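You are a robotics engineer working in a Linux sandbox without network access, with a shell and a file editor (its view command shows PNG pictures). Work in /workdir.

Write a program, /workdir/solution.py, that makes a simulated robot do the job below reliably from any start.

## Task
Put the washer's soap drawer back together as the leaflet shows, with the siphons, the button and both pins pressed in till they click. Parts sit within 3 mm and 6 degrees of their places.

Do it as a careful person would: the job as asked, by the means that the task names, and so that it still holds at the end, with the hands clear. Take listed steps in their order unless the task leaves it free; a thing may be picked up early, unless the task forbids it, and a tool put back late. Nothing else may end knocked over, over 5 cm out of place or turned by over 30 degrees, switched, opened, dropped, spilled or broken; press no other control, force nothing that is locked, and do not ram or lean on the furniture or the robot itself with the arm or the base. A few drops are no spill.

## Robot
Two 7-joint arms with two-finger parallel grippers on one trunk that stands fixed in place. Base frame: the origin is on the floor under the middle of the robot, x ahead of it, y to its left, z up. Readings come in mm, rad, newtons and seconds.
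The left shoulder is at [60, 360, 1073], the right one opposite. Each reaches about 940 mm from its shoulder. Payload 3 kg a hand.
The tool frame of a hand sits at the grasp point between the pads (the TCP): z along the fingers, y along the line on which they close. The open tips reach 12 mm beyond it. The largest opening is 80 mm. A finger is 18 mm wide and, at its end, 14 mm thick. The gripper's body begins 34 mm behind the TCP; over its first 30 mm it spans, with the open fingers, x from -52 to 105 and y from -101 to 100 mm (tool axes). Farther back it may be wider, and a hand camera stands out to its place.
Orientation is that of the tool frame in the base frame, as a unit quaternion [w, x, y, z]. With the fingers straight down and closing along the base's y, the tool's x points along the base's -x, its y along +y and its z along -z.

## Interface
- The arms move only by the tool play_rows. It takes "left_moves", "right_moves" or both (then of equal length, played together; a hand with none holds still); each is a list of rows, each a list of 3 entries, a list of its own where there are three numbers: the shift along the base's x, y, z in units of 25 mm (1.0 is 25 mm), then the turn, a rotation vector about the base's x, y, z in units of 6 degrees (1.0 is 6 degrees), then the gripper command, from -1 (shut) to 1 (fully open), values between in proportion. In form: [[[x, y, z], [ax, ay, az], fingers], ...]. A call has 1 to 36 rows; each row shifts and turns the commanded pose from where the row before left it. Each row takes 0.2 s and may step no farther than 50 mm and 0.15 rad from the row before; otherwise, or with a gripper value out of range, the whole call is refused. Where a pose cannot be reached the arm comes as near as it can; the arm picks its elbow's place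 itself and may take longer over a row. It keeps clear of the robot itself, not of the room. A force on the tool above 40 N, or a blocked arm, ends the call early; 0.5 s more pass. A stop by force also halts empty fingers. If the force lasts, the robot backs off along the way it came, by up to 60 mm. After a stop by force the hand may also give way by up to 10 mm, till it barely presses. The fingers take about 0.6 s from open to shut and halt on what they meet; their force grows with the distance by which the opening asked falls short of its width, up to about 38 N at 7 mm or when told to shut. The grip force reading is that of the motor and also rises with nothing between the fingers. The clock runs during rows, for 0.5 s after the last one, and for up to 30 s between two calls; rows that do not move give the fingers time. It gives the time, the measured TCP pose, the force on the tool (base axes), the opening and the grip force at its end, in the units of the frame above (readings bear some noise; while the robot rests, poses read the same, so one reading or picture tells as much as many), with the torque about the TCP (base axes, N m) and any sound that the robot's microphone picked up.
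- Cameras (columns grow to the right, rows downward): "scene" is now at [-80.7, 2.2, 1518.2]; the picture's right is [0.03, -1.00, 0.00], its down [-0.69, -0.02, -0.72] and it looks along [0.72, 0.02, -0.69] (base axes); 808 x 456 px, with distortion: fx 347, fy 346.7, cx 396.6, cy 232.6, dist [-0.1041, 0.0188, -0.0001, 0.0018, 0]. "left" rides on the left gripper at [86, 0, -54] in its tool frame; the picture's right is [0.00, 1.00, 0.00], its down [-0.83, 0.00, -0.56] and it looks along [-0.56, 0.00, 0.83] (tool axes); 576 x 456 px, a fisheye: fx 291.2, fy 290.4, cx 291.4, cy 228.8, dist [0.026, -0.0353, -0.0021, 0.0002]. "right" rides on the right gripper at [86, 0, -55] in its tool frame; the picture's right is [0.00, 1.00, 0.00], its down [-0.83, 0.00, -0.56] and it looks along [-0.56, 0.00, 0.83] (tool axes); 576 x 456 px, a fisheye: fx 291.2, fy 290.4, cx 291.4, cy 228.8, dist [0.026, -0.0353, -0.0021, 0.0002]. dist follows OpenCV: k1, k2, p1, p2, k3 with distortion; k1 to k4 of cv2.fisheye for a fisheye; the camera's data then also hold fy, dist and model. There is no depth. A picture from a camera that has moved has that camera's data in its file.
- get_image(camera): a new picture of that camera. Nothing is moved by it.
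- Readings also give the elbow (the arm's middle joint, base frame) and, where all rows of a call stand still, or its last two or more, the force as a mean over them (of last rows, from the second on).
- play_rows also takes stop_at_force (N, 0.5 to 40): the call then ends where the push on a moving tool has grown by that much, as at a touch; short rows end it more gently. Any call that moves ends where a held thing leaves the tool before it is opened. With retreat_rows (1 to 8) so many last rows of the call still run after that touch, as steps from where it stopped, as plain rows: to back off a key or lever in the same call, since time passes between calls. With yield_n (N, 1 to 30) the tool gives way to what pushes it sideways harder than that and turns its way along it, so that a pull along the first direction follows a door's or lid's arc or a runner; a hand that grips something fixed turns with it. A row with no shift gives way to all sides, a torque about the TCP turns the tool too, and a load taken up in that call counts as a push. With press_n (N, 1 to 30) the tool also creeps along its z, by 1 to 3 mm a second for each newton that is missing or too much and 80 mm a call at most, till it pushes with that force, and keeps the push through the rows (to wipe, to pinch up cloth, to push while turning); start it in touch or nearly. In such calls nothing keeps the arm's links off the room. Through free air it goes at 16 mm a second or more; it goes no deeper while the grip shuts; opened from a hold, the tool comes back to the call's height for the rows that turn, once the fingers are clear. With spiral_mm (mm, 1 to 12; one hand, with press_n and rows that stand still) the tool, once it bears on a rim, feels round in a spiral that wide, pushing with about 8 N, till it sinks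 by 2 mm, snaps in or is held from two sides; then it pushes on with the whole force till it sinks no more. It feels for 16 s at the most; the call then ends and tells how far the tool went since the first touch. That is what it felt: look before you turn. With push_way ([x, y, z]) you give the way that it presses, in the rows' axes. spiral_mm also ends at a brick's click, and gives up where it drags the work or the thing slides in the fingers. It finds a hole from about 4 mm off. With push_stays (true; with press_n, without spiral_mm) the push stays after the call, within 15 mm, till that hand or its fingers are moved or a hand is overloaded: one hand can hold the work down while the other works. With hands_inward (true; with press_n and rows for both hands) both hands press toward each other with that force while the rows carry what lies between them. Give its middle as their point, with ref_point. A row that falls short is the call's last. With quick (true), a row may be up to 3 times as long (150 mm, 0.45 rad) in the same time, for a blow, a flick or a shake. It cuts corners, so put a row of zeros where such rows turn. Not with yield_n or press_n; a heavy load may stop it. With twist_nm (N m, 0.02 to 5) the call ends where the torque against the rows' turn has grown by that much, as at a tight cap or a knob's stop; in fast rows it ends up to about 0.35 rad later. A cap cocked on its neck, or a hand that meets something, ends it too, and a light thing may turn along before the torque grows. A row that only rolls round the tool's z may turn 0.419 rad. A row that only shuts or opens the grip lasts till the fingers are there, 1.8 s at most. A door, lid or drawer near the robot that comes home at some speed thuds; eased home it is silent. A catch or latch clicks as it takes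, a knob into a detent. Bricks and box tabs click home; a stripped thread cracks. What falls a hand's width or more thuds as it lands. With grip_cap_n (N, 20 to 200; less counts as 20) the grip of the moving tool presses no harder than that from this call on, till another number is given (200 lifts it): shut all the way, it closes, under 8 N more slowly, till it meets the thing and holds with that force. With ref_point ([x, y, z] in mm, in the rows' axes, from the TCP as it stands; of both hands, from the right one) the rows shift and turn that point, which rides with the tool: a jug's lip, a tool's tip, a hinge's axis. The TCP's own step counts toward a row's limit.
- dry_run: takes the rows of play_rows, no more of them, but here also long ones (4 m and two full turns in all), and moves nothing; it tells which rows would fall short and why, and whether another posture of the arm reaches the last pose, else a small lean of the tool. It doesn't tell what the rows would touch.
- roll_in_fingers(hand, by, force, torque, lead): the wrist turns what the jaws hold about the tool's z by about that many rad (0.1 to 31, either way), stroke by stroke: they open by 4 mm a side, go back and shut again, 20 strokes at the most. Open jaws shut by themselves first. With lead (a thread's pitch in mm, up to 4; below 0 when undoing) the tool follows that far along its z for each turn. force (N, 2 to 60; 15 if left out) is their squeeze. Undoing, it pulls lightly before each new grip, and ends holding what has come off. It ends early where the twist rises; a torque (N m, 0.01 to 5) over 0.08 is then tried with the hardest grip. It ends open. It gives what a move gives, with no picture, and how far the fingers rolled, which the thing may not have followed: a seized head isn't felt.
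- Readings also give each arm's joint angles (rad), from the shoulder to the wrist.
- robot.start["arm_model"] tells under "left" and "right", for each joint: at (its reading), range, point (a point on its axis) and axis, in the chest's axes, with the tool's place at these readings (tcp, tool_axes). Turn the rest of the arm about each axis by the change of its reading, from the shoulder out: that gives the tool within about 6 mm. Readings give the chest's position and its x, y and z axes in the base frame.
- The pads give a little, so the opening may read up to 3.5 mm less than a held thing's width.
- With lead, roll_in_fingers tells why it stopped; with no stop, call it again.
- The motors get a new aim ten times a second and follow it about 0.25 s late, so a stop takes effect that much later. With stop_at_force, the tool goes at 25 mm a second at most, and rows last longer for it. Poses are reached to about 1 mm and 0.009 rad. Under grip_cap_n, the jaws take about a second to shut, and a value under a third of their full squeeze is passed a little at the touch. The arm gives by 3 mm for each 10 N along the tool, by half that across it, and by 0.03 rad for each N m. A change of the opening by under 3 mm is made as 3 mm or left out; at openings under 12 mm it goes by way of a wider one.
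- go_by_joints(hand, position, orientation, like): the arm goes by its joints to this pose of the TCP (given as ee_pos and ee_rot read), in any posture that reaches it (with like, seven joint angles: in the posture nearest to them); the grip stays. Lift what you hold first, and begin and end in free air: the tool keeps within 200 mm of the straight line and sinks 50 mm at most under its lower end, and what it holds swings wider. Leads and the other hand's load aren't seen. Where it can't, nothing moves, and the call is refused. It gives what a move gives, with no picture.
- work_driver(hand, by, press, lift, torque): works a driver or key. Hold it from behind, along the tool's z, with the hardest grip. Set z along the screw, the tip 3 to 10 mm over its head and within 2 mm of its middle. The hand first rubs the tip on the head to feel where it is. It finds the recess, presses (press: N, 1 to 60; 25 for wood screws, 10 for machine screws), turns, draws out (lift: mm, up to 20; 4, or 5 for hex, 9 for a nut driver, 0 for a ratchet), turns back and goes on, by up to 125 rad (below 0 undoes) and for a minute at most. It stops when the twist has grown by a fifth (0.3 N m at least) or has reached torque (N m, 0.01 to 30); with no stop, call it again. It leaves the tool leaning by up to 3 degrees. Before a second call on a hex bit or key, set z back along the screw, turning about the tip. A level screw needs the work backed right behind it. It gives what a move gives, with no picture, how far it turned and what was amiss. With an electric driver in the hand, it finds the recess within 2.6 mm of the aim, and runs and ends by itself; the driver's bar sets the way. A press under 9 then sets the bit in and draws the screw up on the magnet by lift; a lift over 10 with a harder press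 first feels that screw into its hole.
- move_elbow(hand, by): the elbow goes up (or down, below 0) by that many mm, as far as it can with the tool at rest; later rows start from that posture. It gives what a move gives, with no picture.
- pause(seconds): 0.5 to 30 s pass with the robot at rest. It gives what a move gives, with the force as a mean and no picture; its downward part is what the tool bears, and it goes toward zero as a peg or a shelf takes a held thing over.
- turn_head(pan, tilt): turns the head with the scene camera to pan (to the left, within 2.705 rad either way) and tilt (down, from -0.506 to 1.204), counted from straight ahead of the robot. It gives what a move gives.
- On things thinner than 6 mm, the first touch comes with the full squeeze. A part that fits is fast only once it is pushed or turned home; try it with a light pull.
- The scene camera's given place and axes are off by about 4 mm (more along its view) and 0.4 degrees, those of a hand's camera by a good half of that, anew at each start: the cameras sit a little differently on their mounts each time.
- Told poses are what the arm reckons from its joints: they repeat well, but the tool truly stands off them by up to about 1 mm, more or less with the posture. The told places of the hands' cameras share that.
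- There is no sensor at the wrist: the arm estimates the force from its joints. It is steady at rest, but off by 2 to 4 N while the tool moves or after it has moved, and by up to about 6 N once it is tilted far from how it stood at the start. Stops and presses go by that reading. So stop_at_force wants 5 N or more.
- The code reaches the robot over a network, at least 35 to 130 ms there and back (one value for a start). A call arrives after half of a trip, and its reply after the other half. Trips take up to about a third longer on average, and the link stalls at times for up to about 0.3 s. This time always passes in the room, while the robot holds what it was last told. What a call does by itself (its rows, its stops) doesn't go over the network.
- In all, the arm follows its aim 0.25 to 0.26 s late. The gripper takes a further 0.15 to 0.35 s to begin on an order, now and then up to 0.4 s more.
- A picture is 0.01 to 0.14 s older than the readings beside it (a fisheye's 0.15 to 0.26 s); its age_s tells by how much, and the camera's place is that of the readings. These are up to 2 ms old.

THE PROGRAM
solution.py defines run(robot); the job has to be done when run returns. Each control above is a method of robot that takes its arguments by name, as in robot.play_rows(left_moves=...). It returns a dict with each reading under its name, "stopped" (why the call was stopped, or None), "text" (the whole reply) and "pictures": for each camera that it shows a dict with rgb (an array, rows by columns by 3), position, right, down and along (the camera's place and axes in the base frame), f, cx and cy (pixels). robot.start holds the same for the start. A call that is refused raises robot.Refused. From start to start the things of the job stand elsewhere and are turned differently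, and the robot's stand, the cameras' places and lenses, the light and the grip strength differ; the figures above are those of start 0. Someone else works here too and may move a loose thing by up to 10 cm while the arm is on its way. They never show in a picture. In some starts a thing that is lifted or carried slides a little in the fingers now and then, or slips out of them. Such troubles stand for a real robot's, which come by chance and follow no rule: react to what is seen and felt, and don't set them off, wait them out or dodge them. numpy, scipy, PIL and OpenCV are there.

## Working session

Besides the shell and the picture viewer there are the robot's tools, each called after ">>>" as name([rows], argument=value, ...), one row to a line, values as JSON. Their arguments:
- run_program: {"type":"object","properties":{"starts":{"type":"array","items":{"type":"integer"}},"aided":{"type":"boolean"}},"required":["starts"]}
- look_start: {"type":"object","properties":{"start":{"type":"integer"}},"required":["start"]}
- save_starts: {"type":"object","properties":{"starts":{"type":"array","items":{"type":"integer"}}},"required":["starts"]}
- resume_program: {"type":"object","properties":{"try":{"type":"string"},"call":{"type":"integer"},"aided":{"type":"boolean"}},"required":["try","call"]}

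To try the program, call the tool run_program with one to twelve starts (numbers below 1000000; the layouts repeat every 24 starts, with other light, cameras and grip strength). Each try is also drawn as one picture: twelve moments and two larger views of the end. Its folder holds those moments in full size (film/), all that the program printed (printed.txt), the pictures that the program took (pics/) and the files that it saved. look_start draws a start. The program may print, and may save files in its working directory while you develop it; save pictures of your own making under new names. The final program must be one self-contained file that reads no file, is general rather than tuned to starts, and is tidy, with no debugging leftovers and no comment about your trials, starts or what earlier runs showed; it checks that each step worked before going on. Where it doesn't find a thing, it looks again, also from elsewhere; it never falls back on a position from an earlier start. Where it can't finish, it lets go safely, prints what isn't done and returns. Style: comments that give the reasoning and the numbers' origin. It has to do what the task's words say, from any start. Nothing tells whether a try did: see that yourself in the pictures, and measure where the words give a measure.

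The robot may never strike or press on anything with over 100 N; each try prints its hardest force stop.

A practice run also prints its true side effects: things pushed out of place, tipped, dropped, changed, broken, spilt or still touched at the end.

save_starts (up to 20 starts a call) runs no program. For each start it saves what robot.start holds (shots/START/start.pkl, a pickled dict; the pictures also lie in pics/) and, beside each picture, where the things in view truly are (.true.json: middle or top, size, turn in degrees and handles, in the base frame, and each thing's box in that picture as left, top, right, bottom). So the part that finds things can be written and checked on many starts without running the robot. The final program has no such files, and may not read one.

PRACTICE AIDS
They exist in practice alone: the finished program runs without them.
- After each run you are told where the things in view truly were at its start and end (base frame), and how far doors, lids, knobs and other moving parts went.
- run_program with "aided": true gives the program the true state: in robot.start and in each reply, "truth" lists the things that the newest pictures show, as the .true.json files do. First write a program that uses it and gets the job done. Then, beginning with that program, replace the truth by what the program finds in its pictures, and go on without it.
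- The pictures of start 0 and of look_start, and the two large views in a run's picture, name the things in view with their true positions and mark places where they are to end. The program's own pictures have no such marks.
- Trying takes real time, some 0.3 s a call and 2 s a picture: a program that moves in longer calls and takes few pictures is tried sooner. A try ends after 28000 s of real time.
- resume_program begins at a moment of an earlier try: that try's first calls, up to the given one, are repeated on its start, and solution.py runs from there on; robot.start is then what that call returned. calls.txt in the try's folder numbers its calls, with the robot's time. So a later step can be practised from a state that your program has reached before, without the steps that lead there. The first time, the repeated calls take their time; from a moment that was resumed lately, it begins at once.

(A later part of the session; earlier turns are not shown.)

View /workdir/runs/030_start73/film.png

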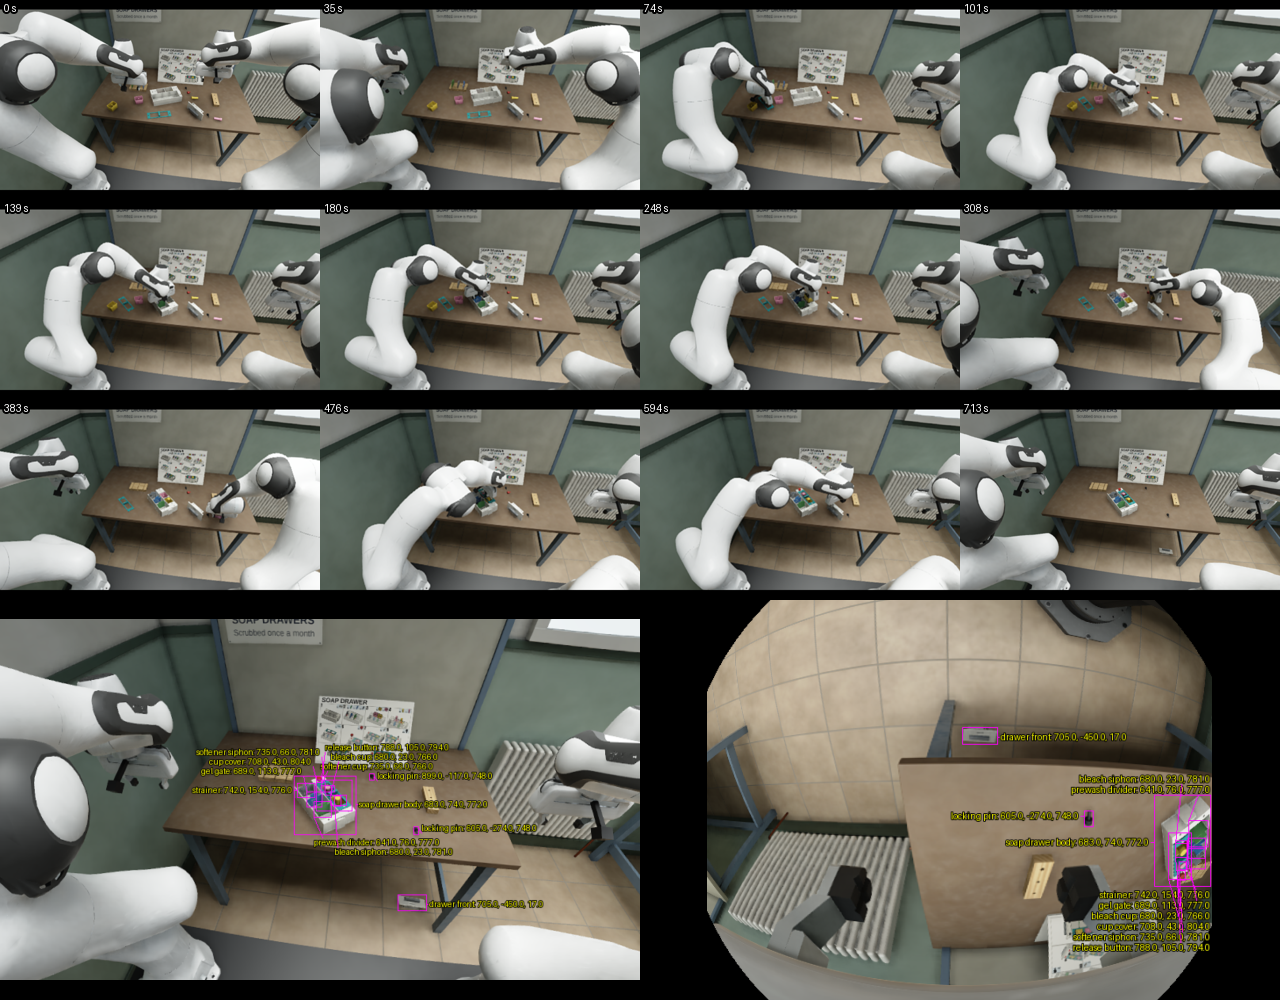

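```bash
cd /workdir; ls; wc -l src/*.py
```

```text
ag.py
all13.sh
all17.sh
base.py
crop.py
dev.py
ed.py
ex1.py
ex2.py
ex3.py
ex4.py
final.py
kin_test.py
lg.sh
log.txt
mk.sh
pics
rect.py
runs
shots
solution.py
src
start0
sv
sv.py
t1.py
t10.py
t11.py
t12.py
t13.py
t14.py
t15.py
t16.py
t17.py
t18.py
t19.py
t2.py
t20.py
t21.py
t22.py
t23.py
t24.py
t25.py
t26.py
t27.py
t28.py
t29.py
t3.py
t30.py
t31.py
t32.py
t33.py
t34.py
t35.py
t36.py
t37.py
t38.py
t39.py
t4.py
t40.py
t41.py
t42.py
t43.py
t44.py
t45.py
t46.py
t5.py
t6.py
t7.py
t8.py
t9.py
tmp
truths.py
vw.py
x5.py
x6.py
x7.py
x8.py
x9.py
x_common.py
xa.py
xd.py
    90 src/a_math.py
   145 src/b_shapes.py
   367 src/c_view.py
   168 src/c_wiew_seek.py
   193 src/d_arm.py
   186 src/e_grips.py
   303 src/f_plan.py
   503 src/g_job.py
    16 src/h_run.py
  1971 total
```

```bash
cd /workdir; cat src/g_job.py src/h_run.py
```

```text
# ------------------------------------------------------------------- the job

WHOLE_BENCH = (750, 40), 640   # a middle and a radius that take in all that the arms can reach


class Job(Scene):
    def __init__(self, robot):
        readings = dict(robot.start)
        super().__init__([Arm(robot, readings, name) for name in ('left', 'right')])
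        for arm in self.arms:
            arm.calibrate(robot.start['pictures'][arm.name])
        self.bumps = 0         # how often a hand has met something that is not on the map
        self.confirmed = None  # the thing that was just seen from all sides
        self.doubted = set()   # the things that were once missed beside another

    # -- moving through free air

    def travel(self, arm, goal, rest=1):
        """Up, across and down, as low as is safe for the hand and its load."""
        terrain = Terrain(self.solids(), 10)
        points = hand_skin(round(max(arm.asked, arm.reading('opening'))))
        if arm.load:
            for shape, on in [(SHAPES[arm.load.name], np.eye(4)), *self.riders(arm.load.name)]:
                points = np.vstack([points, apply(arm.load.pose @ on, skin(shape.boxes))])
        for attempt in range(3):
            if attempt == 2 or abs(arm.reading('joint angles')[2]) > 1.7:
                note('unwind', arm.name, attempt, np.array(arm.reading('joint angles')))
                arm.unwind()
            for level in np.arange(min(arm.aim[2, 3], goal[2, 3]), 1100, 10):
                A, B = (up(T, max(0, level - T[2, 3])) for T in (arm.aim, goal))
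                if terrain.gap(arm.way(A, B, step=15, twist=5), points).min() > 12:
                    break
            reply = arm.move(A, B, goal, rest=rest, step=35)
            note('travel', arm.name, round(level), reply, apart(arm.pose, goal), twisted(arm.pose, goal), arm)
            arm.sync()
            if reply['stopped']:
                self.other(arm).check_grip(reply)   # a slip in one hand stops the other too
                arm.move(drawn_back(arm.aim, 50), step=10)
                self.bumps += 1
                raise (Trouble if self.bumps < 3 else Stuck)(f'the {arm.name} hand met something on its way')
            if apart(arm.pose, goal) < 5 and twisted(arm.pose, goal) < 3:
                return
        raise Trouble(f'the {arm.name} hand did not get to its place')

    def park(self, arm):
        place = facing(400, 520 * arm.side, 1060, 0)
        if apart(arm.pose, place) > 10:
            self.travel(arm, place, 0)

    # -- looking

    def survey(self, aside=0):
        """Eight pictures from 320 mm over the bench, half of them looking back at the robot."""
        views = []
        for arm in self.arms:
            self.park(arm)
        for arm in self.arms:
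            arm.asked, own = 0. if arm.load else 80., []
            for x, y, way in ((590, 420, 0), (590, 130, 0), (720, 130, 180), (720, 400, 180)):
                arm.move(facing(x - aside, (y + aside) * arm.side, 1060, way, 20), rest=1)
                own.append(arm.look())
            arm.balance(own)
            views += own
            self.park(arm)
        return views

    def find_all(self):
        """Big things first, as they hide the others. What does not show is looked for from elsewhere."""
        views, elsewhere = self.survey(), [90, -70]
        for name, shape in SHAPES.items():
            while True:
                score, pose = (self.search_block(views, name) if shape.kind == 'plate' else
                               search(views, shape, self.solids(), *WHOLE_BENCH))
                note('found', name, score, pose)
                if score > (.1 if shape.kind == 'plate' else .3):
                    break
                if not elsewhere:
                    raise Stuck(f'the {name} was not found')
                views += self.survey(elsewhere.pop(0))
            self.put(name, pose)
        self.area = bounds(np.vstack([self.footprint(n) for n in self.at]))

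    def search_block(self, views, name):
        """A plate stands in one of the block's slots, 6 mm over the bench."""
        shape, found = SHAPES[name], []
        for x in SLOTS:
            T = self.at['draining block'] @ shift(x, 0, 6)
            if not any(apart(T, other) < 15 and SHAPES[n].kind == 'plate' for n, other in self.at.items()):
                best = best_views(views, apply(T, shape.middle), [])
                result = fit(best, shape, T, self.solids(), (1.5, 5, .7, .3, 1, .5), T, reach=4)
                found.append(rated(best, shape, result, self.solids()))
        return max(found, key=lambda f: f.score)

    def hiders(self, arm, *but):
        load = arm.load
        return self.walls(*but) + ([(SHAPES[load.name].boxes, arm.pose @ load.pose)] if load else [])

    def riders(self, name):
        return [(SHAPES[n], pose) for n, pose in self.seated.items() if name == 'body']

    def lose(self, name, place):
        """The body stays on the map, since the fitted parts hang on its pose."""
        self.missing[name] = place
        if name != 'body':
            self.at.pop(name, None)
            self.seated.pop(name, None)
            self.loose.discard(name)

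    def locate(self, arm, view, name):
        """The thing's pose as this arm sees it from close by. Only the body is wide enough to
        show its distance; the others are taken to be at the height that is known. Most of the
        outline is found on a thing that is there, a tenth at most where it is gone."""
        shape, T, riders, astray = SHAPES[name], self.at[name], self.riders(name), self.astray(name)
        others = self.hiders(arm, name, *(self.seated if riders else ()))
        if astray:
            result = fit([view], shape, T, others, (3, 3, .1, 0, 0, 3), reach=3, plain=True)
        elif shape.kind == 'plate':
            result = fit([view], shape, T, others, (3, 5, .7, .5, 1.5, 2), T, reach=5)
        else:
            result = fit([view], shape, T, others, (30, 30, .1, 0, 0, 30), reach=6, riders=riders)
        if name == 'body':
            result = fit([view], shape, result.pose, others, (30, 30, 1, 0, 0, 30), reach=1.5, riders=riders)
        note('locate', name, view, result, T, others)
        enough, self.confirmed = .25 if self.confirmed == name else .4 if astray else .6, None
        if result.rough < enough:
            self.lose(name, apply(T, shape.middle))
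            raise Trouble(f'the {name} was not where it had been')
        self.put(name, result.pose)
        return result.pose

    def check_neighbours(self, arm, view, name):
        """Someone may have moved a thing into the hand's way, and then it is gone from its place.
        Each is doubted only once, so that a poor view of it cannot hold up the job."""
        for other in sorted(self.at.keys() & GRIPS.keys() - self.doubted - {name}):
            shape, T, riders = SHAPES[other], self.at[other], self.riders(other)
            if apart(T, self.at[name]) < shape.radius + 130:
                others = self.hiders(arm, other, *(self.seated if riders else ()))
                result = fit([view], shape, T, others, (3, 3, .1, 0, 0, 3), reach=4, riders=riders)
                if result.count > 40 and result.rough < .25:
                    self.doubted.add(other)
                    self.lose(other, apply(T, shape.middle))
                    raise Trouble(f'the {other} was not where it had been')

    def look_round(self, arm, place):
        """Four pictures from all sides, 250 mm over the bench, as nearly over the place as the arm can."""
        self.park(self.other(arm))
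        arm.asked, terrain = 0. if arm.load else 80., Terrain(self.solids(), 15)
        for x, y in np.linspace(place[:2], (500, 200 * arm.side), 20):
            tools = np.array([facing(x, y, 930, way) for way in range(0, 360, 30)])
            tools = tools[can_hold(arm, tools, 80, terrain, 10)]
            if len(tools) >= 8:
                break
        views = []
        for tool in tools[np.argsort(posture(arm.side, tools)[3])[np.linspace(0, len(tools) - 1, 4).astype(int)]]:
            self.travel(arm, tool)
            views.append(arm.look())
        return views

    def look_for(self, name, place):
        """Look round a place for a thing that was moved or fell; True if it is there. A part may
        also have dropped into its seat, or back into the draining block."""
        shape = SHAPES[name]
        views = self.look_round(self.holder or self.arms[int(place[1] < 0)], place)
        sunk = lambda T: np.linalg.norm(T[:2, 3] - place[:2]) < 70 and sunk_at(views, shape, T, self.walls())
        if name == 'body':
            found = search(views, shape, self.solids(name, *self.seated), place, 130, self.riders(name))
        elif sunk(self.at['body'] @ SEATS[name].poses[0]):
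            note('sunk', name)
            del self.missing[name]
            self.seated[name] = SEATS[name].poses[0]
            self.loose |= {name} if SEATS[name].clicks else set()
            return True
        else:
            slots = [sunk(self.at['draining block'] @ shift(x, 0, 6)) for x in SLOTS if shape.kind == 'plate']
            tones = {shape.colour, 'white' if shape.colour == 'grey' else ''}
            alike = [(SHAPES[n].boxes, self.pose(n)) for n in [*self.at, *self.seated] if SHAPES[n].colour in tones]
            found = (next((Found(f.rough, f.pose) for f in slots if f), None)
                     or seek(views, shape, self.walls(), alike, place, 160))
        note('again', name, found, views, self, place)
        if found.score > .35:
            self.put(name, found.pose)
            self.confirmed = name
        return found.score > .35

    def find_again(self, name):
        """If a thing is not near its last place it may have rolled anywhere: look wherever its colour shows."""
        if self.look_for(name, self.missing[name]):
            return
        for place in colour_peaks(self.survey(), SHAPES[name], self.solids(name), *WHOLE_BENCH):
            if (np.abs(place - np.clip(place, *self.area.T))[:2] < 80).all() and self.look_for(name, place):
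                return
        raise Stuck(f'the {name} was not found again')

    def check_load(self, arm, *views):
        """The part's pose in the tool frame. The pads fix it along the line they close on, and
        their grooves centre what is round or thin, unless it has slid."""
        load = arm.load
        shape, T = SHAPES[load.name], arm.pose @ load.pose
        free = {'peg': (0, 0, 3, 0, 0, 0), 'cup': (.1, 0, 3, .1, .1, 5),
                'plate': (.5, 0, 3, .3, 2, .3)}.get(shape.kind, (3, .1, 3, .2, 3, .2))
        if load.grip.use != 'seat':
            free = (4, .5, 3, 1.5, 6, 2) if load.grip.use == 'pinch' else (4, .2, 2, .5, 4, 1)
        best = fit(views, shape, T, free=free, frame=arm.pose, reach=4, plain=True)
        note('load', load.name, views[-1], best, T, arm.pose)
        if best.share < .7:
            rigid = shape.kind == 'peg' and load.grip.use == 'seat'
            slid = max((fit(views, shape, up(arm.pose @ turn(Y, pitch) @ load.pose, -sag), reach=5, frame=arm.pose,
                            free=free if rigid else np.maximum(free, (3, 0, 5, 0, 6, 0)), plain=True)
                        for sag in (-3, 3, 8) for pitch in ((0,) if rigid else (0, -9, 9))), key=lambda f: f.share)
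            if slid.share > max(.65, best.share + .15) and slid.count > 30:
                best = slid
                note('load', load.name, views[-1], best, T, arm.pose)
                arm.load = load._replace(pose=inverse(arm.pose) @ best.pose)
        return inverse(arm.pose) @ best.pose if best.share > .45 and best.count > 30 else load.pose

    # -- handling

    def grasp(self, arm, name, grip):
        opening = arm.fingers(0, 5)
        note('grasp', name, opening, grip.width)
        if not max(1.5, grip.width - 4) < opening < grip.width + 2:
            arm.fingers(grip.opening, 4)
            raise Trouble(f'the fingers closed to {opening:.1f} mm on the {name}, not {grip.width:.0f}')
        arm.load = Load(name, grip, inverse(grip.pose))

    def let_go(self, arm, room=3.5):
        """Open just enough, for there is little room beside a fitted part."""
        width, arm.load = arm.load.grip.width, None
        arm.fingers(width + 2 * room, 4)

    def pick(self, arm, name, grip):
        """Look from close above with the fingers out of the way, then feel down to the grip. A
        pinch goes 1 mm farther, till the tips touch, for it may have only 3 mm to bear on."""
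        self.park(self.other(arm))
        back = drawn_back if self.astray(name) else up
        tool = self.at[name] @ grip.entry
        hovers = [back(tool, mm) for mm in range(50, 101, 10)]
        arm.asked = 80.
        try:
            self.travel(arm, hovers[np.argmax(Terrain(self.solids()).gap(hovers, hand_skin(80)) > 0)])
        except Trouble:
            self.misses.append(tool)
            raise
        view = arm.look()
        tool = self.locate(arm, view, name) @ grip.entry
        self.check_neighbours(arm, view, name)
        arm.fingers(grip.opening, 2)
        arm.move(back(tool, 35), step=8, rest=1)
        arm.sync()
        try:
            if (not (arm.feel(back(tool, 4), 4) and arm.feel(back(tool, -(grip.use == 'pinch')), 1.5))
                    and apart(arm.pose, tool) > 2.5):
                note('touch', arm.readings, arm.pose, tool)
                raise Trouble(f'the fingers met something on the way down to the {name}')
            self.grasp(arm, name, grip)
        except Trouble:
            self.misses.append(tool)
            arm.move(back(arm.aim, 40), step=10)
            self.lose(name, apply(self.at[name], SHAPES[name].middle))
            raise
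        if name != 'body':
            del self.at[name]
        arm.move(up(arm.aim, 20), step=7)

    def carry(self, move):
        name, arm, grip, goal = move
        self.pick(arm, name, grip)
        tool = goal @ grip.pose
        self.travel(arm, up(tool, 15))
        self.check_load(arm, arm.look())
        arm.feel(up(tool, -.5))
        self.put(name, goal)
        self.let_go(arm, (grip.opening - grip.width) / 2)
        arm.move(up(arm.aim, 50), step=15, rest=1)
        self.locate(arm, arm.look(), name)

    def lay_down(self, arm):
        """Put whatever the hand holds on a free part of the bench, to be taken afresh from there."""
        name, grip, held = arm.load
        shape, terrain = SHAPES[name], Terrain(self.solids())
        self.park(self.other(arm))
        tilts = [shape.grounded(facing(560, 100 * arm.side, 0, 0, lean) @ held, BENCH) for lean in LEANS]
        for now in sorted(tilts, key=lambda T: round(apply(T, shape.middle)[2])):   # as flat as it can be brought
            tools = self.roomy_spots(name, now)[:2000] @ inverse(held)
            tools = tools[can_hold(arm, up(tools, 6), min(80, grip.width + 20), terrain, 60)]
            if len(tools):
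                break
        else:
            raise Stuck(f'there is no room to put the {name} down')
        self.travel(arm, up(tools[0], 25))
        arm.feel(up(tools[0], -3))
        self.let_go(arm, 10)
        self.lose(name, apply(tools[0] @ held, shape.middle))
        arm.move(up(arm.aim, 60), step=15)

    def hand_over(self, giver, meeting):
        taker, name, grip = self.other(giver), giver.load.name, meeting.grip
        self.park(taker)
        self.travel(giver, meeting.tool)
        views = [giver.look()]
        tool = giver.pose @ self.check_load(giver, *views) @ meeting.roll @ grip.pose
        taker.asked = grip.opening
        self.travel(taker, drawn_back(tool, 100))
        try:
            taker.move(drawn_back(tool, 50), step=20, rest=1)
            taker.sync()
            if giver.load.grip.use == 'pinch':
                tool = giver.pose @ self.check_load(giver, *views, taker.look()) @ meeting.roll @ grip.pose
                taker.move(drawn_back(tool, 35), step=8)
            if not taker.feel(tool, 4):
                raise Trouble(f'the fingers met something on the way to the {name}')
            note('meet', offset(inverse(tool) @ taker.pose))
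            self.grasp(taker, name, grip)
        except Trouble:
            taker.move(drawn_back(taker.aim, 100), step=15)
            raise
        self.let_go(giver, 10)
        giver.move(drawn_back(giver.aim, 20), step=10, rest=1)
        if SHAPES[name].kind == 'peg':
            self.check_tilt(taker, giver.look())
        giver.move(drawn_back(giver.aim, 60), step=20)
        self.park(giver)

    def check_tilt(self, arm, view):
        """A short head can sit askew between the pads, which only a view from the side shows."""
        load = arm.load
        pivot = arm.pose @ shift(z=6.5)
        result = fit([view], SHAPES[load.name], arm.pose @ load.pose, [(hand_boxes(load.grip.width), arm.pose)],
                     (2, .5, 1, 0, 6, 0), pivot, reach=3, plain=True)
        pitch = offset(inverse(pivot) @ result.pose @ inverse(load.pose) @ shift(z=6.5))[4]
        note('tilt', load.name, view, result, arm.pose @ load.pose, arm.pose)
        if result.share > .5 and abs(pitch) > 2:
            arm.load = load._replace(pose=about(6.5 * Z, turn(Y, pitch)) @ load.pose)

    def line_up(self, arm, place, height):
        """Hover with the part this high over its place. Returns the tool's pose with the part seated."""
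        for _ in range(4):
            view = arm.look()
            goal = self.locate(arm, view, 'body') @ place @ inverse(self.check_load(arm, view))
            miss = offset(inverse(arm.pose) @ up(goal, height))
            note('miss', miss)
            if np.abs(miss).max() < 2:
                break
            if not arm.feel(up(goal, height), 4, 8):
                raise Trouble(f'the {arm.load.name} met something above its place')
            arm.sync(.5)
        return goal

    def lower(self, arm, goal, entry, wiggle):
        """Feel down toward the seat; returns the mm that are left. Through its first 5 mm it may circle
        with this radius, sinking 2 mm a turn, so that an edge caught on a rim comes free."""
        arm.feel(up(goal, entry + 6), 3, 8)
        arm.sync(.5)
        arm.feel(up(goal, entry + 3), 3, 8)
        note('down', arm, goal)
        heights = np.arange(entry + 3, entry - 5.1, -.25 if wiggle else -1.3)
        path = [shift(*wiggle * np.array([np.cos(h * np.pi), np.sin(h * np.pi)]), h) @ goal for h in heights]
        if not arm.play(path, stop_at_force=12 if wiggle else 7)['stopped'] and arm.feel(up(goal, 4), 4, 10):
            arm.feel(up(goal, -2), 1.2, 8)
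        note('down', arm, goal)
        return arm.pose[2, 3] - goal[2, 3]

    def press(self, arm, floor, stroke=2):
        """Push harder, by 3 N for each mm of a stroke, till the catch snaps, the arm stops at its
        40 N or the tool has sunk to the height floor; then ease off."""
        while not arm.snapped and arm.pose[2, 3] > floor and arm.aim[2, 3] > floor - 22:
            stopped = arm.move(up(arm.aim, -stroke), step=stroke / 2, rest=1)['stopped']
            note('press', arm, shift(z=floor - arm.pose[2, 3]) @ arm.pose)
            if stopped:
                break
        arm.move(up(arm.aim, max(0, arm.pose[2, 3] - arm.aim[2, 3] - 1)), step=4)

    def push_home(self, name):
        """Press a part that stands loose in its place with the shut finger tips. If it neither
        clicks nor stands proud, it had clicked before."""
        top, terrain = SHAPES[name].points[:, 2].max(), Terrain(self.walls(name), 2)
        choices = [(arm, self.seated[name] @ facing(0, 0, top + 12, way)) for way in (0, 180, 90, 270) for arm in self.arms]
        choices = [(arm, T) for arm, T in choices if can_hold(arm, up(self.at['body'] @ T, 4)[None], 0, terrain)[0]]
        if not choices:
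            raise Stuck(f'the {name} has not clicked and is out of reach')
        arm, tips = choices[0]
        self.park(self.other(arm))
        arm.asked = 80.
        self.travel(arm, up(self.at['body'] @ tips, 60))
        goal = self.locate(arm, arm.look(), 'body') @ tips
        arm.fingers(0, 5)
        arm.move(up(goal, 25), step=10, rest=1)
        arm.sync()
        arm.snapped = False
        arm.feel(up(goal, -1))
        self.press(arm, goal[2, 3] - 4, 5)
        proud = arm.pose[2, 3] - goal[2, 3]
        note('pushed', name, proud, arm.snapped)
        arm.move(up(arm.aim, 50), step=15)
        if not arm.snapped and not -4 < proud < 1.5:
            self.lose(name, goal[:3, 3])
            raise Trouble(f'the {name} does not click')
        self.loose.remove(name)

    def seat(self, arm, choices):
        name, grip, _ = arm.load
        seat = SEATS[name]
        place = min(choices, key=lambda p: abs(posture(arm.side, self.at['body'] @ p @ grip.pose)[3][0] + .8))
        low = max(seat.entry, RIM - place[2, 3]) + 10
        self.park(self.other(arm))
        self.travel(arm, up(self.at['body'] @ place, max(low + 12, 82 - place[2, 3])) @ inverse(arm.load.pose))
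        arm.snapped = False
        for wiggle in (0, 1.2, 2, 1.2):
            goal = self.line_up(arm, place, low)
            if self.lower(arm, goal, seat.entry, wiggle) < (seat.entry - 6.5 if seat.clicks else 2.3):
                break
            arm.move(up(arm.aim, goal[2, 3] + low - arm.aim[2, 3]), step=6, rest=1)
            arm.sync()
        else:
            raise Trouble(f'the {name} does not go into its place')
        if seat.clicks:
            # Once in, the part grips and would lift the body if it were drawn back. If it has slid
            # up the pads, the tips, 12 mm below the TCP, must stop short of what its head bears on.
            self.press(arm, (self.at['body'] @ place)[2, 3] + SHAPES[name].boxes[1, 2, 0] + 12.7)
        self.let_go(arm)
        self.seated[name] = place
        arm.move(up(arm.aim, 50), step=15, rest=1)
        note('snapped', arm.snapped) if seat.clicks else 0
        if seat.clicks and not arm.snapped:
            self.loose.add(name)
        if not arm.snapped and not sunk_at([arm.look()], SHAPES[name], self.pose(name), self.walls(name)):
            self.lose(name, apply(self.pose(name), SHAPES[name].middle))
            raise Trouble(f'the {name} is not to be seen in its place')
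        note('seated', name, arm, self)

    def go_on(self, arm, name):
        """The next step with a thing in the hand."""
        load = arm.load
        if load.name == name and load.grip.use == 'seat':
            choices = self.seat_choices(name, arm, load.grip, self.seat_terrain(name))
            if len(choices):
                return self.seat(arm, choices)
        elif load.name == name and (meeting := self.meeting(arm, load, self.setters(name))):
            return self.hand_over(arm, meeting)
        self.lay_down(arm)

    def step(self, name, afresh):
        """One step toward fitting the part, from whatever state the hands are in; True once it is
        fitted. All that the body needs is a good place."""
        if self.missing:
            self.find_again(next(iter(self.missing)))
        elif self.holder and afresh:
            self.lay_down(self.holder)
        elif self.holder:
            self.go_on(self.holder, name)
        elif name in self.loose:
            self.push_home(name)
        elif name in self.seated:
            return True
        elif name != 'body' and (way := self.way(name)):
            note('way', name, way)
            self.pick(way.arm, name, way.grip)
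        else:
            moves = self.body_moves() if name == 'body' else self.freeing_moves(name)
            for move in moves:
                self.carry(move)
            if self.astray(name):   # it may have leant on what was moved
                self.lose(name, apply(self.at[name], SHAPES[name].middle))
            return not moves

    def install(self, name):
        """A grip that has failed twice is given up for a new one."""
        failures = 0
        for _ in range(24):
            try:
                if self.step(name, failures >= 2):
                    return
            except Lost as lost:
                note('TROUBLE', lost)
                self.lose(lost.name, lost.place)
            except Trouble as trouble:
                note('TROUBLE', trouble)
                failures += not self.missing
            failures *= self.holder is not None
        raise Stuck(f'the {name} could not be fitted')

    def clear_hands(self):
        """Lay down what is held, at worst right where it is, and bring both hands to the sides."""
        with contextlib.suppress(Trouble, Stuck):
            if self.holder:
                self.lay_down(self.holder)
        for arm in self.arms:
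            with contextlib.suppress(Trouble, Stuck):
                if arm.load:
                    arm.feel(up(arm.aim, BENCH - arm.aim[2, 3]), 4)
                    self.let_go(arm, 10)
                self.park(arm)



    def inspect(self):
        """A last look from all sides. Returns the fitted parts that do not show in their places,
        but for the cups, which the cover hides."""
        place = self.at['body'][:3, 3]
        views = self.look_round(self.arms[int(place[1] < 0)], place)
        note('inspect', self, views)
        return [n for n in self.seated
                if SHAPES[n].kind != 'cup' and not sunk_at(views, SHAPES[n], self.pose(n), self.walls(n))]


def run(robot):
    job, unseen = Job(robot), []
    try:
        job.find_all()
        for name in ['body', *SEATS]:
            job.install(name)
        unseen = job.inspect()
    except (Stuck, Trouble, robot.Refused) as trouble:
        print(f'Stopped: {trouble}.')
    job.clear_hands()
    undone = [name for name in SEATS if name not in job.seated or name in job.loose]
    print(f'Not fitted: {", ".join(undone)}.' if undone else 'All parts were fitted.')
    if unseen:
        print(f'Not seen in place at the end: {", ".join(unseen)}.')
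```

```bash
cd /workdir; cat src/a_math.py src/b_shapes.py src/d_arm.py
```

```text
import contextlib
import copy
import functools
import itertools
from collections import namedtuple

import cv2
import numpy as np
from scipy import ndimage
from scipy.spatial import ConvexHull
from scipy.spatial.transform import Rotation

# ------------------------------------------------------------------ geometry
# Lengths are mm, angles degrees unless said otherwise. A pose is a 4 x 4 matrix.

X, Y, Z = np.eye(3)


def unit(v):
    return v / np.maximum(np.linalg.norm(v, axis=-1, keepdims=True), 1e-9)


def dot(a, b):
    return (a * b).sum(-1)


def shift(x=0., y=0., z=0.):
    T = np.eye(4)
    T[:3, 3] = x, y, z
    return T


def turn(axis, degrees):
    T = np.eye(4)
    T[:3, :3] = Rotation.from_rotvec(np.radians(degrees) * np.asarray(axis)).as_matrix()
    return T


def nudge(d):
    """The pose made of a shift d[:3] and a rotation vector d[3:] in degrees."""
    return shift(*d[:3]) @ turn(np.asarray(d[3:6]), 1.)


def offset(T):
    """The inverse of nudge."""
    return np.r_[T[:3, 3], np.degrees(Rotation.from_matrix(T[:3, :3]).as_rotvec())]


def inverse(T):
    return np.linalg.inv(T)


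def apply(T, points):
    return np.asarray(points, float) @ T[:3, :3].T + T[:3, 3]


def heading(v):
    return np.degrees(np.arctan2(v[1], v[0]))


def angle(a, b):
    return np.degrees(np.arccos(np.clip(dot(unit(a), unit(b)), -1, 1)))


def apart(A, B):
    return np.linalg.norm(A[:3, 3] - B[:3, 3])


def twisted(A, B):
    return np.linalg.norm(offset(inverse(A) @ B)[3:])


def swing(a, b):
    """The rotation vector that turns the direction a into b the short way."""
    return unit(np.cross(a, b)) * angle(a, b)


def about(point, T):
    """The turn T made about this point."""
    return shift(*point) @ T @ shift(*-np.asarray(point))


def up(T, mm):
    return shift(z=mm) @ T


def drawn_back(T, mm):
    return T @ shift(z=-mm)


# -------------------------------------------------------------------- shapes
# The sizes were measured in close pictures of the parts. Each shape has its origin in the
# middle of its underside and z up, as it stands in the finished drawer.

def corners(box, radius=0.):
    """The corners of a box (x0, x1, y0, y1, z0, z1), rounded off with this radius."""
    b = np.reshape(box, (3, 2)).astype(float)
    points = np.array(list(itertools.product(*(b + [radius, -radius]))))
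    if not radius:
        return points
    ways = unit(np.array([w for w in itertools.product((0., 1.), repeat=3) if any(w)]))
    return np.vstack([p + radius * ways * np.sign(p - b.mean(1)) for p in points])


def circle(x, y, z, radius, n=24):
    a = np.arange(n) * 2 * np.pi / n
    return np.c_[x + radius * np.cos(a), y + radius * np.sin(a), np.full(n, float(z))]


def turned(*profile):
    """A convex turned piece from (radius, height) pairs."""
    return np.vstack([circle(0, 0, z, r) for r, z in profile])


def outline(z, *points):
    return np.array([(x, y, z) for x, y in points + points[:1]], float)


def window(x0, x1, y0, y1, z):
    return outline(z, (x0, y0), (x0, y1), (x1, y1), (x1, y0))


def hole(x, y, z, radius):
    return circle(x, y, z, radius, 16)[np.arange(0, -17, -1)]


class Shape:
    """boxes: what it hides and what a hand would hit. walls: the same with its hollows left open.
    pieces: convex point sets that give its silhouette. rims: further edges, with the bright or
    coloured face on their left. rests: how it usually lies on the bench. repeat: the turn after
    which it looks the same."""

    def __init__(self, kind, colour, boxes, pieces=None, rims=(), rests=(np.eye(4),), repeat=360, walls=None):
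        self.kind, self.colour, self.rims, self.repeat = kind, colour, rims, repeat
        self.boxes, self.walls = (np.array(b, float).reshape(-1, 3, 2) for b in (boxes, walls or boxes))
        self.pieces = [corners(b) for b in boxes] if pieces is None else pieces
        self.solid = self.pieces if kind in ('peg', 'cup') else [corners(b) for b in boxes]
        self.points = np.vstack(self.pieces or rims)
        self.middle = (self.points.min(0) + self.points.max(0)) / 2
        self.radius = np.linalg.norm(self.points - self.middle, axis=1).max()
        self.rests = [self.grounded(R @ shift(*-self.middle), 0) for R in rests]

    def grounded(self, T, level):
        """The pose T raised or lowered till the shape touches that level."""
        return shift(z=level - apply(T, self.points)[:, 2].min()) @ T


def plate_shape(colour, shoulder, tab, top):
    return Shape('plate', colour, [(-1.5, 1.5, -37, 37, 0, shoulder), (-1.5, 1.5, -tab, tab, shoulder, top)])


def cup_shape(colour):
    """A beaded rim on a wall that tapers toward the foot."""
    ring = lambda x, y, z, r: [c + np.sign(c) * (x - r, y - r, 0) for c in circle(1e-6, 1e-6, z, r, 16)]
    return Shape('cup', colour, [(-31, 31, -25, 25, 0, 44)],
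                 [np.array(ring(30.6, 24.2, 44, 1.5) + ring(31.2, 24.8, 43.4, 1.5) + ring(31.2, 24.8, 42.5, 1.5)),
                  np.array(ring(31.6, 25.4, 43, 4.3) + ring(29.8, 24, 0, 4.3))], repeat=180,
                 walls=[(-31, 31, -25, 25, 0, 2), (-5, 5, -5, 5, 0, 39), (-31, 31, -25, -22, 0, 44),
                        (-31, 31, 22, 25, 0, 44), (-31, -28, -25, 25, 0, 44), (28, 31, -25, 25, 0, 44)])


def peg_shape(colour, shank, head, lean):
    """shank and head are profiles for turned; lean is how it lies on its side."""
    (r, length), (R, top) = max(shank), (max(head)[0], head[-1][1])
    return Shape('peg', colour, [(-r, r, -r, r, 0, length), (-R, R, -R, R, length, top)],
                 [turned(*shank, (r, length + 2)), turned(*head)], rests=[turn(Y, lean)])


def siphon_shape(colour):
    return peg_shape(colour, [(8.5, 0), (9, .6), (9, 40)], [(9, 40), (11.5, 42.4), (11.5, 52.6), (10.1, 54)], 86.5)


PIN = peg_shape('black', [(1.7, 0), (3, 2.5), (3, 20)], [(8, 20.1), (8, 31.8), (6.8, 33)], 92)
RIM = 55                        # height of the body's top
BODY = np.array([115, 68, RIM])  # its corner
GROOVES = 35, -25, -92          # where the plates stand along it
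SLOTS = -50, 0, 50              # where they stand along the draining block
SHAPES = {
    # An A3 sheet that leans back and faces the robot; only its foot shows against the bench.
    'leaflet': Shape('stand', 'white', [(0, 60, -210, 210, 0, 297)], [],
                     [np.array([(0, 210, 100), (0, 210, 0), (0, -210, 0), (0, -210, 100.)])],
                     [turn(Z, -40) @ turn(Y, 27)], repeat=80),
    'body': Shape(
        'body', 'white', [(-115, 115, -68, 68, 0, RIM), (115, 122, -20, 20, 0, 50)], None,
        [outline(RIM, (115, -68), (115, 68), (-115, 68), (-115, 10), (95, 10), (95, -65), (-115, -65), (-115, -68)),
         window(-64, 0, 13, 65, RIM), window(4, 68, 13, 65, RIM),
         hole(-98.5, 39, RIM, 4.6), hole(105, 42, RIM, 3.7), hole(105, -42, RIM, 3.7)],
        walls=[(-115, 115, -68, 68, 0, 4), (95, 115, -68, 68, 0, RIM), (115, 122, -20, 20, 0, 50),
               (-115, -112, -68, 10, 0, 39),                                                # low rear wall
               *((-115, 95, y, y + 3, 0, RIM) for y in (-68, 10, 65)),                      # long walls
               *((x0, x1, 10, 68, 0, RIM) for x0, x1 in ((-115, -64), (0, 4), (68, 95))),   # round the cups' bays
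               *((x - 5, x + 5, y, y + 4, 0, RIM) for x in GROOVES for y in (-65, 6)),      # ribs
               *((x - 3, x + 3, 36, 42, 0, 64) for x in (-76, 80))]),                       # studs
    'front': Shape(
        'front', 'white', [(3, 11, -76, 76, 0, 70), (-24, 3, -55, 55, 55, 58), (11, 25, -46, 46, 22, 40),
                           (-5, 3, -26.5, 26.5, 0, 55)],
        [corners((3, 10.7, -76, 76, 0, 70), 2), corners((-24, 4, -55, 55, 56, 58))],
        [hole(-15.5, 42, 58, 4), hole(-15.5, -42, 58, 4)]),
    'draining block': Shape('stand', 'wood', [(-75, 75, -45, 45, 0, 22)], repeat=180),
    'pin holder': Shape('stand', 'wood', [(-22, 22, -68, 68, 0, 24)], repeat=180),
    'divider': plate_shape('green', 50, 22, 65),
    'gate': plate_shape('blue', 46, 16, 66),
    'strainer': plate_shape('grey', 50, 13, 64),
    'bleach cup': cup_shape('yellow'),
    'softener cup': cup_shape('pink'),
    'cover': Shape(
        'cover', 'teal', [(-86, 86, 20, 27, 0, 3), (-86, 86, -27, -20, 0, 3), (66, 86, -27, 27, 0, 3),
                          (-86, -66, -27, 27, 0, 3), (-6, 6, -20, 20, 0, 18)], None,
        [hole(78, 0, 3, 3.7), hole(-78, 0, 3, 3.7)], repeat=180),
    'bleach siphon': siphon_shape('yellow'),
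    'softener siphon': siphon_shape('pink'),
    'button': peg_shape('red', [(2.3, 0), (4, 2.5), (4, 16)], [(11, 16.1), (11, 27.7), (9.7, 29)], 91),
    'first pin': PIN,
    'second pin': PIN,
}


def hand_boxes(opening):
    """The gripper in its tool frame: fingers, body, the box on its back, camera, wrist."""
    g = opening / 2
    boxes = [(-9, 9, g, g + 14.5, -6, 12), (-10, 10, g + 8, g + 21, -14, -6), (-11, 11, g + 12, g + 27, -34, -14)]
    boxes += [(x0, x1, -y1, -y0, z0, z1) for x0, x1, y0, y1, z0, z1 in boxes]
    return np.array(boxes + [(-23, 23, -101, 101, -50, -34), (-32, 32, -104, 104, -110, -50),
                             (-52, -23, -21, 21, -92, -48), (72, 106, -13, 13, -78, -45),
                             (23, 72, -6, 6, -100, -68), (-55, 55, -55, 55, -250, -100)], float).reshape(-1, 3, 2)


def pad_shape(opening):
    """The edges of the two black finger pads as the hand's own camera sees them."""
    g = opening / 2
    lines = [np.array([(9, g + .5, 9.5), (9, g + 9.3, 9.5), (9, g + 9.3, -5.5)]),
             np.array([(8, g + 8, -5.5), (-9, g + 8, -5.5), (-9, g + 1, -5.5)])]
    return Shape('pads', 'dark', [], [], [l[::-1] for l in lines] + [l * [1, -1, 1] for l in lines])


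# ---------------------------------------------------------------------- arms

DOWN = np.diag([-1., 1, -1, 1])     # fingers down, the camera on the robot's side


class Trouble(Exception):
    """A step did not work out; the message says what was seen or felt."""


class Stuck(Exception):
    """No way is left to go on."""


class Lost(Trouble):
    """The fingers no longer hold the part; place is where it was held last."""

    def __init__(self, name, place):
        super().__init__(f'the {name} slipped out of the fingers')
        self.name, self.place = name, place


def facing(x, y, z, way, back=0.):
    """A tool pose whose camera looks along the heading way, the fingers tilted back toward it."""
    return shift(x, y, z) @ turn(Z, way) @ turn(Y, back) @ DOWN


def posture(side, poses):
    """Shoulder-to-wrist distance and joints 5 to 7 (rad) with the elbow up. side is 1 for the
    left arm, -1 for the right. The link lengths are those of the robot's arm model."""
    poses = np.reshape(poses, (-1, 4, 4))
    upper, lower, bend = np.hypot(316, 82.5), np.hypot(384, 82.5), np.arctan2(82.5, 384)
    z = poses[:, :3, 2]
    flange = poses[:, :3, 3] - 207 * z - [60, 360 * side, 1073]
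    square = lambda v, to: unit(v - dot(v, to)[:, None] * to)
    link = square(flange, z)
    for _ in range(6):   # the 88 mm wrist link and the forearm depend on each other
        wrist = flange - 88 * link
        reach = np.linalg.norm(wrist, axis=1)
        out, d = unit(wrist), np.clip(reach, 150, upper + lower - .01)
        up = square(Z, out)
        dip = bend + np.arccos((lower ** 2 + d ** 2 - upper ** 2) / (2 * lower * d))
        forearm = out * np.cos(dip)[:, None] - up * np.sin(dip)[:, None]
        link = unit(link + 2 * square(forearm, z))
    between = lambda a, b, axis: np.arctan2(dot(np.cross(a, b), axis), dot(a, b))
    elbow_axis, wrist_axis = np.cross(up, out), np.cross(link, z)
    q7 = -side * between(wrist_axis, poses[:, :3, 1], z)
    return (reach, -side * between(elbow_axis, wrist_axis, forearm),
            np.arctan2(dot(forearm, link), dot(forearm, z)), (q7 + 1.25 * np.pi) % (2 * np.pi) - 1.25 * np.pi)


def within_reach(side, poses, spare=0.):
    """The arm stretches to 719 mm. The joint ranges are the arm model's less about 0.3 rad,
    since the arm picks its elbow's place itself."""
    reach, q5, q6, q7 = posture(side, poses)
    return ((reach < 715 - spare) & (reach > 260) & (np.abs(q5) < 2.3) & (q6 > -.1) & (q6 < 2.7)
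            & (q7 > -3.35) & (q7 < 1.8))


def line(A, B, turns=0, step=45., twist=8.):
    """Poses from A to B: the fingers swing the short way while the tool rolls about them."""
    tilt = swing(A[:3, 2], B[:3, 2])
    roll = heading((inverse(turn(tilt, 1.) @ A) @ B)[:3, 0]) + 360 * turns
    n = int(np.ceil(max(1, apart(A, B) / step, np.hypot(np.linalg.norm(tilt), roll) / twist)))
    s = np.linspace(0, 1, n + 1)[:, None]
    poses = np.tile(np.eye(4), (n + 1, 1, 1))
    poses[:, :3, :3] = (Rotation.from_rotvec(s * np.radians(tilt)) * Rotation.from_matrix(A[:3, :3])
                        * Rotation.from_rotvec(s * np.radians(roll) * Z)).as_matrix()
    poses[:, :3, 3] = A[:3, 3] + s * (B - A)[:3, 3]
    return poses


class Arm:
    def __init__(self, robot, readings, name):
        self.robot, self.readings, self.name = robot, readings, name
        self.side = 1 if name == 'left' else -1
        self.aim, self.asked = self.pose, 80.   # the commanded pose and opening
        self.white = np.array([0, 0, 4.7])
        self.mount = None
        self.load = None
        self.snapped = False   # a catch was heard since this was last cleared

    def calibrate(self, picture):
        """The camera sits a few mm off its told place. The finger pads in its picture show by
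        how much, and right where it matters."""
        told = shift(*picture['position'])
        told[:3, :3] = Rotation.from_matrix(np.array([picture[k] for k in ('right', 'down', 'along')]).T).as_matrix()
        self.mount = inverse(self.pose) @ told
        result = fit([self.view(picture)], pad_shape(self.reading('opening')), self.pose, free=FIXED,
                     reach=7, mount_free=(3, 3, 4, .05, .05, .3))
        self.mount = self.mount @ result.mount
        return result.share

    def reading(self, what):
        return self.readings[self.name + '_' + what]

    @property
    def pose(self):
        T = shift(*self.reading('ee_pos'))
        T[:3, :3] = Rotation.from_quat(np.roll(self.reading('ee_rot'), -1)).as_matrix()
        return T

    def play(self, poses, **options):
        """Run from the commanded pose through these poses, a row each. Returns the last reply."""
        for i in range(0, len(poses), 36):
            path = np.array([self.aim, *poses[i:i + 36]])
            turns = Rotation.from_matrix(path[1:, :3, :3] @ path[:-1, :3, :3].transpose(0, 2, 1)).as_rotvec()
            rows = [[(s / 25).tolist(), (np.degrees(t) / 6).tolist(), self.asked / 40 - 1]
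                    for s, t in zip(np.diff(path[:, :3, 3], axis=0), turns)]
            reply = self.robot.play_rows(**{self.name + '_moves': rows}, **options)
            self.readings.update(reply)
            self.aim = path[-1]
            self.snapped |= 'snap' in reply['text']
            if reply['stopped']:   # the reply says where that leaves the commanded pose
                self.aim = self.pose
                if "row's line" in reply['text']:
                    fine = np.vstack([line(A, B, step=.1) for A, B in zip(path, path[1:])])
                    self.aim = min(fine, key=lambda T: apart(T, self.aim))
                break
        self.check_grip(reply)
        return reply

    def check_grip(self, reply):
        if self.load and ('left the tool' in reply['text'] or self.reading('opening') < .5 * self.load.grip.width):
            (name, grip, pose), self.load = self.load, None
            lost = Lost(name, apply(self.pose @ pose, SHAPES[name].middle))
            self.fingers(grip.opening)   # or they would drag what is left between them
            self.move(drawn_back(self.aim, 40), step=10)
            raise lost

    def way(self, A, B, **pace):
        """The line from A to B that keeps the last joint farthest inside its range."""
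        best = None
        for turns in (0, -1, 1):
            poses = line(A, B, turns, **pace)
            q7 = np.unwrap(posture(self.side, poses)[3])
            excess = max(0, q7[1:].max() - 2.05, -3.62 - q7[1:].min())
            if best is None or excess < best[0] - .05:
                best = excess, poses[1:]
            if not excess:
                break
        return best[1]

    def move(self, *goals, step=45., twist=8., rest=0, **options):
        poses, here = [], self.aim
        for goal in goals:
            poses += list(self.way(here, goal, step=step, twist=twist))
            here = goal
        return self.play(poses + [here] * rest, **options)

    def feel(self, goal, step=2., force=7.):
        """Go straight to the goal in short rows unless the tool meets something; True if it did not.
        A stop comes 0.25 s late, which at 2 mm a row adds 2.5 mm, or 8 N."""
        return not self.move(goal, step=step, twist=1.5, stop_at_force=force)['stopped']

    def sync(self, share=1.):
        """Long moves leave the tool a mm or so off its aim. At rest in free air, count on from
        where it is. Each landing scatters by 0.4 mm, so fine work takes only a share of the error."""
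        self.aim = self.aim @ nudge(share * offset(inverse(self.aim) @ self.pose))

    def unwind(self):
        """With the upper arm near upright, joints 1 and 3 can wind against each other till one is
        at its end. Straight ahead of the shoulder they can turn back with the tool almost at rest."""
        pose = facing(520, 360 * self.side, 1060, 0)
        self.move(up(self.aim, max(0, 1000 - self.aim[2, 3])), pose, rest=1)
        orientation = np.roll(Rotation.from_matrix(pose[:3, :3]).as_quat(), 1)
        with contextlib.suppress(self.robot.Refused):   # the arm is of use as it stands, too
            self.readings.update(self.robot.go_by_joints(
                hand=self.name, position=pose[:3, 3].tolist(), orientation=orientation.tolist(),
                like=[0, -.1, 0, 2.25, 0, 1, 0]))
        self.sync()

    def fingers(self, opening, rows=3):
        self.asked = float(np.clip(opening, 0, 80))
        self.play([self.aim] * rows)
        return self.reading('opening')

    def view(self, picture):
        return View(picture, self.pose, self.mount, self.reading('opening'), self.white)

    def look(self):
        return self.view(self.robot.get_image(camera=self.name)['pictures'][self.name])

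    def balance(self, views):
        """Take the camera's colour cast from the bench, which fills most of these views' middle."""
        grid = np.array(list(itertools.product(range(560, 860, 10), range(-350, 351, 10), [BENCH])))
        log = np.log(np.vstack([v.sample(v.rgb, v.project(grid)[None])[0][v.sees(grid)] for v in views]) + 4)
        tones = np.c_[log[:, [0, 2]] - log[:, 1:2], log.mean(1)]
        usual = np.linalg.norm(tones[:, :2] - np.median(tones[:, :2], 0), axis=1) < .1
        self.white[:] = np.median(tones[usual], 0) - np.r_[BENCH_CHROMA, 0]
        for view in views:
            view.maps.clear()
```

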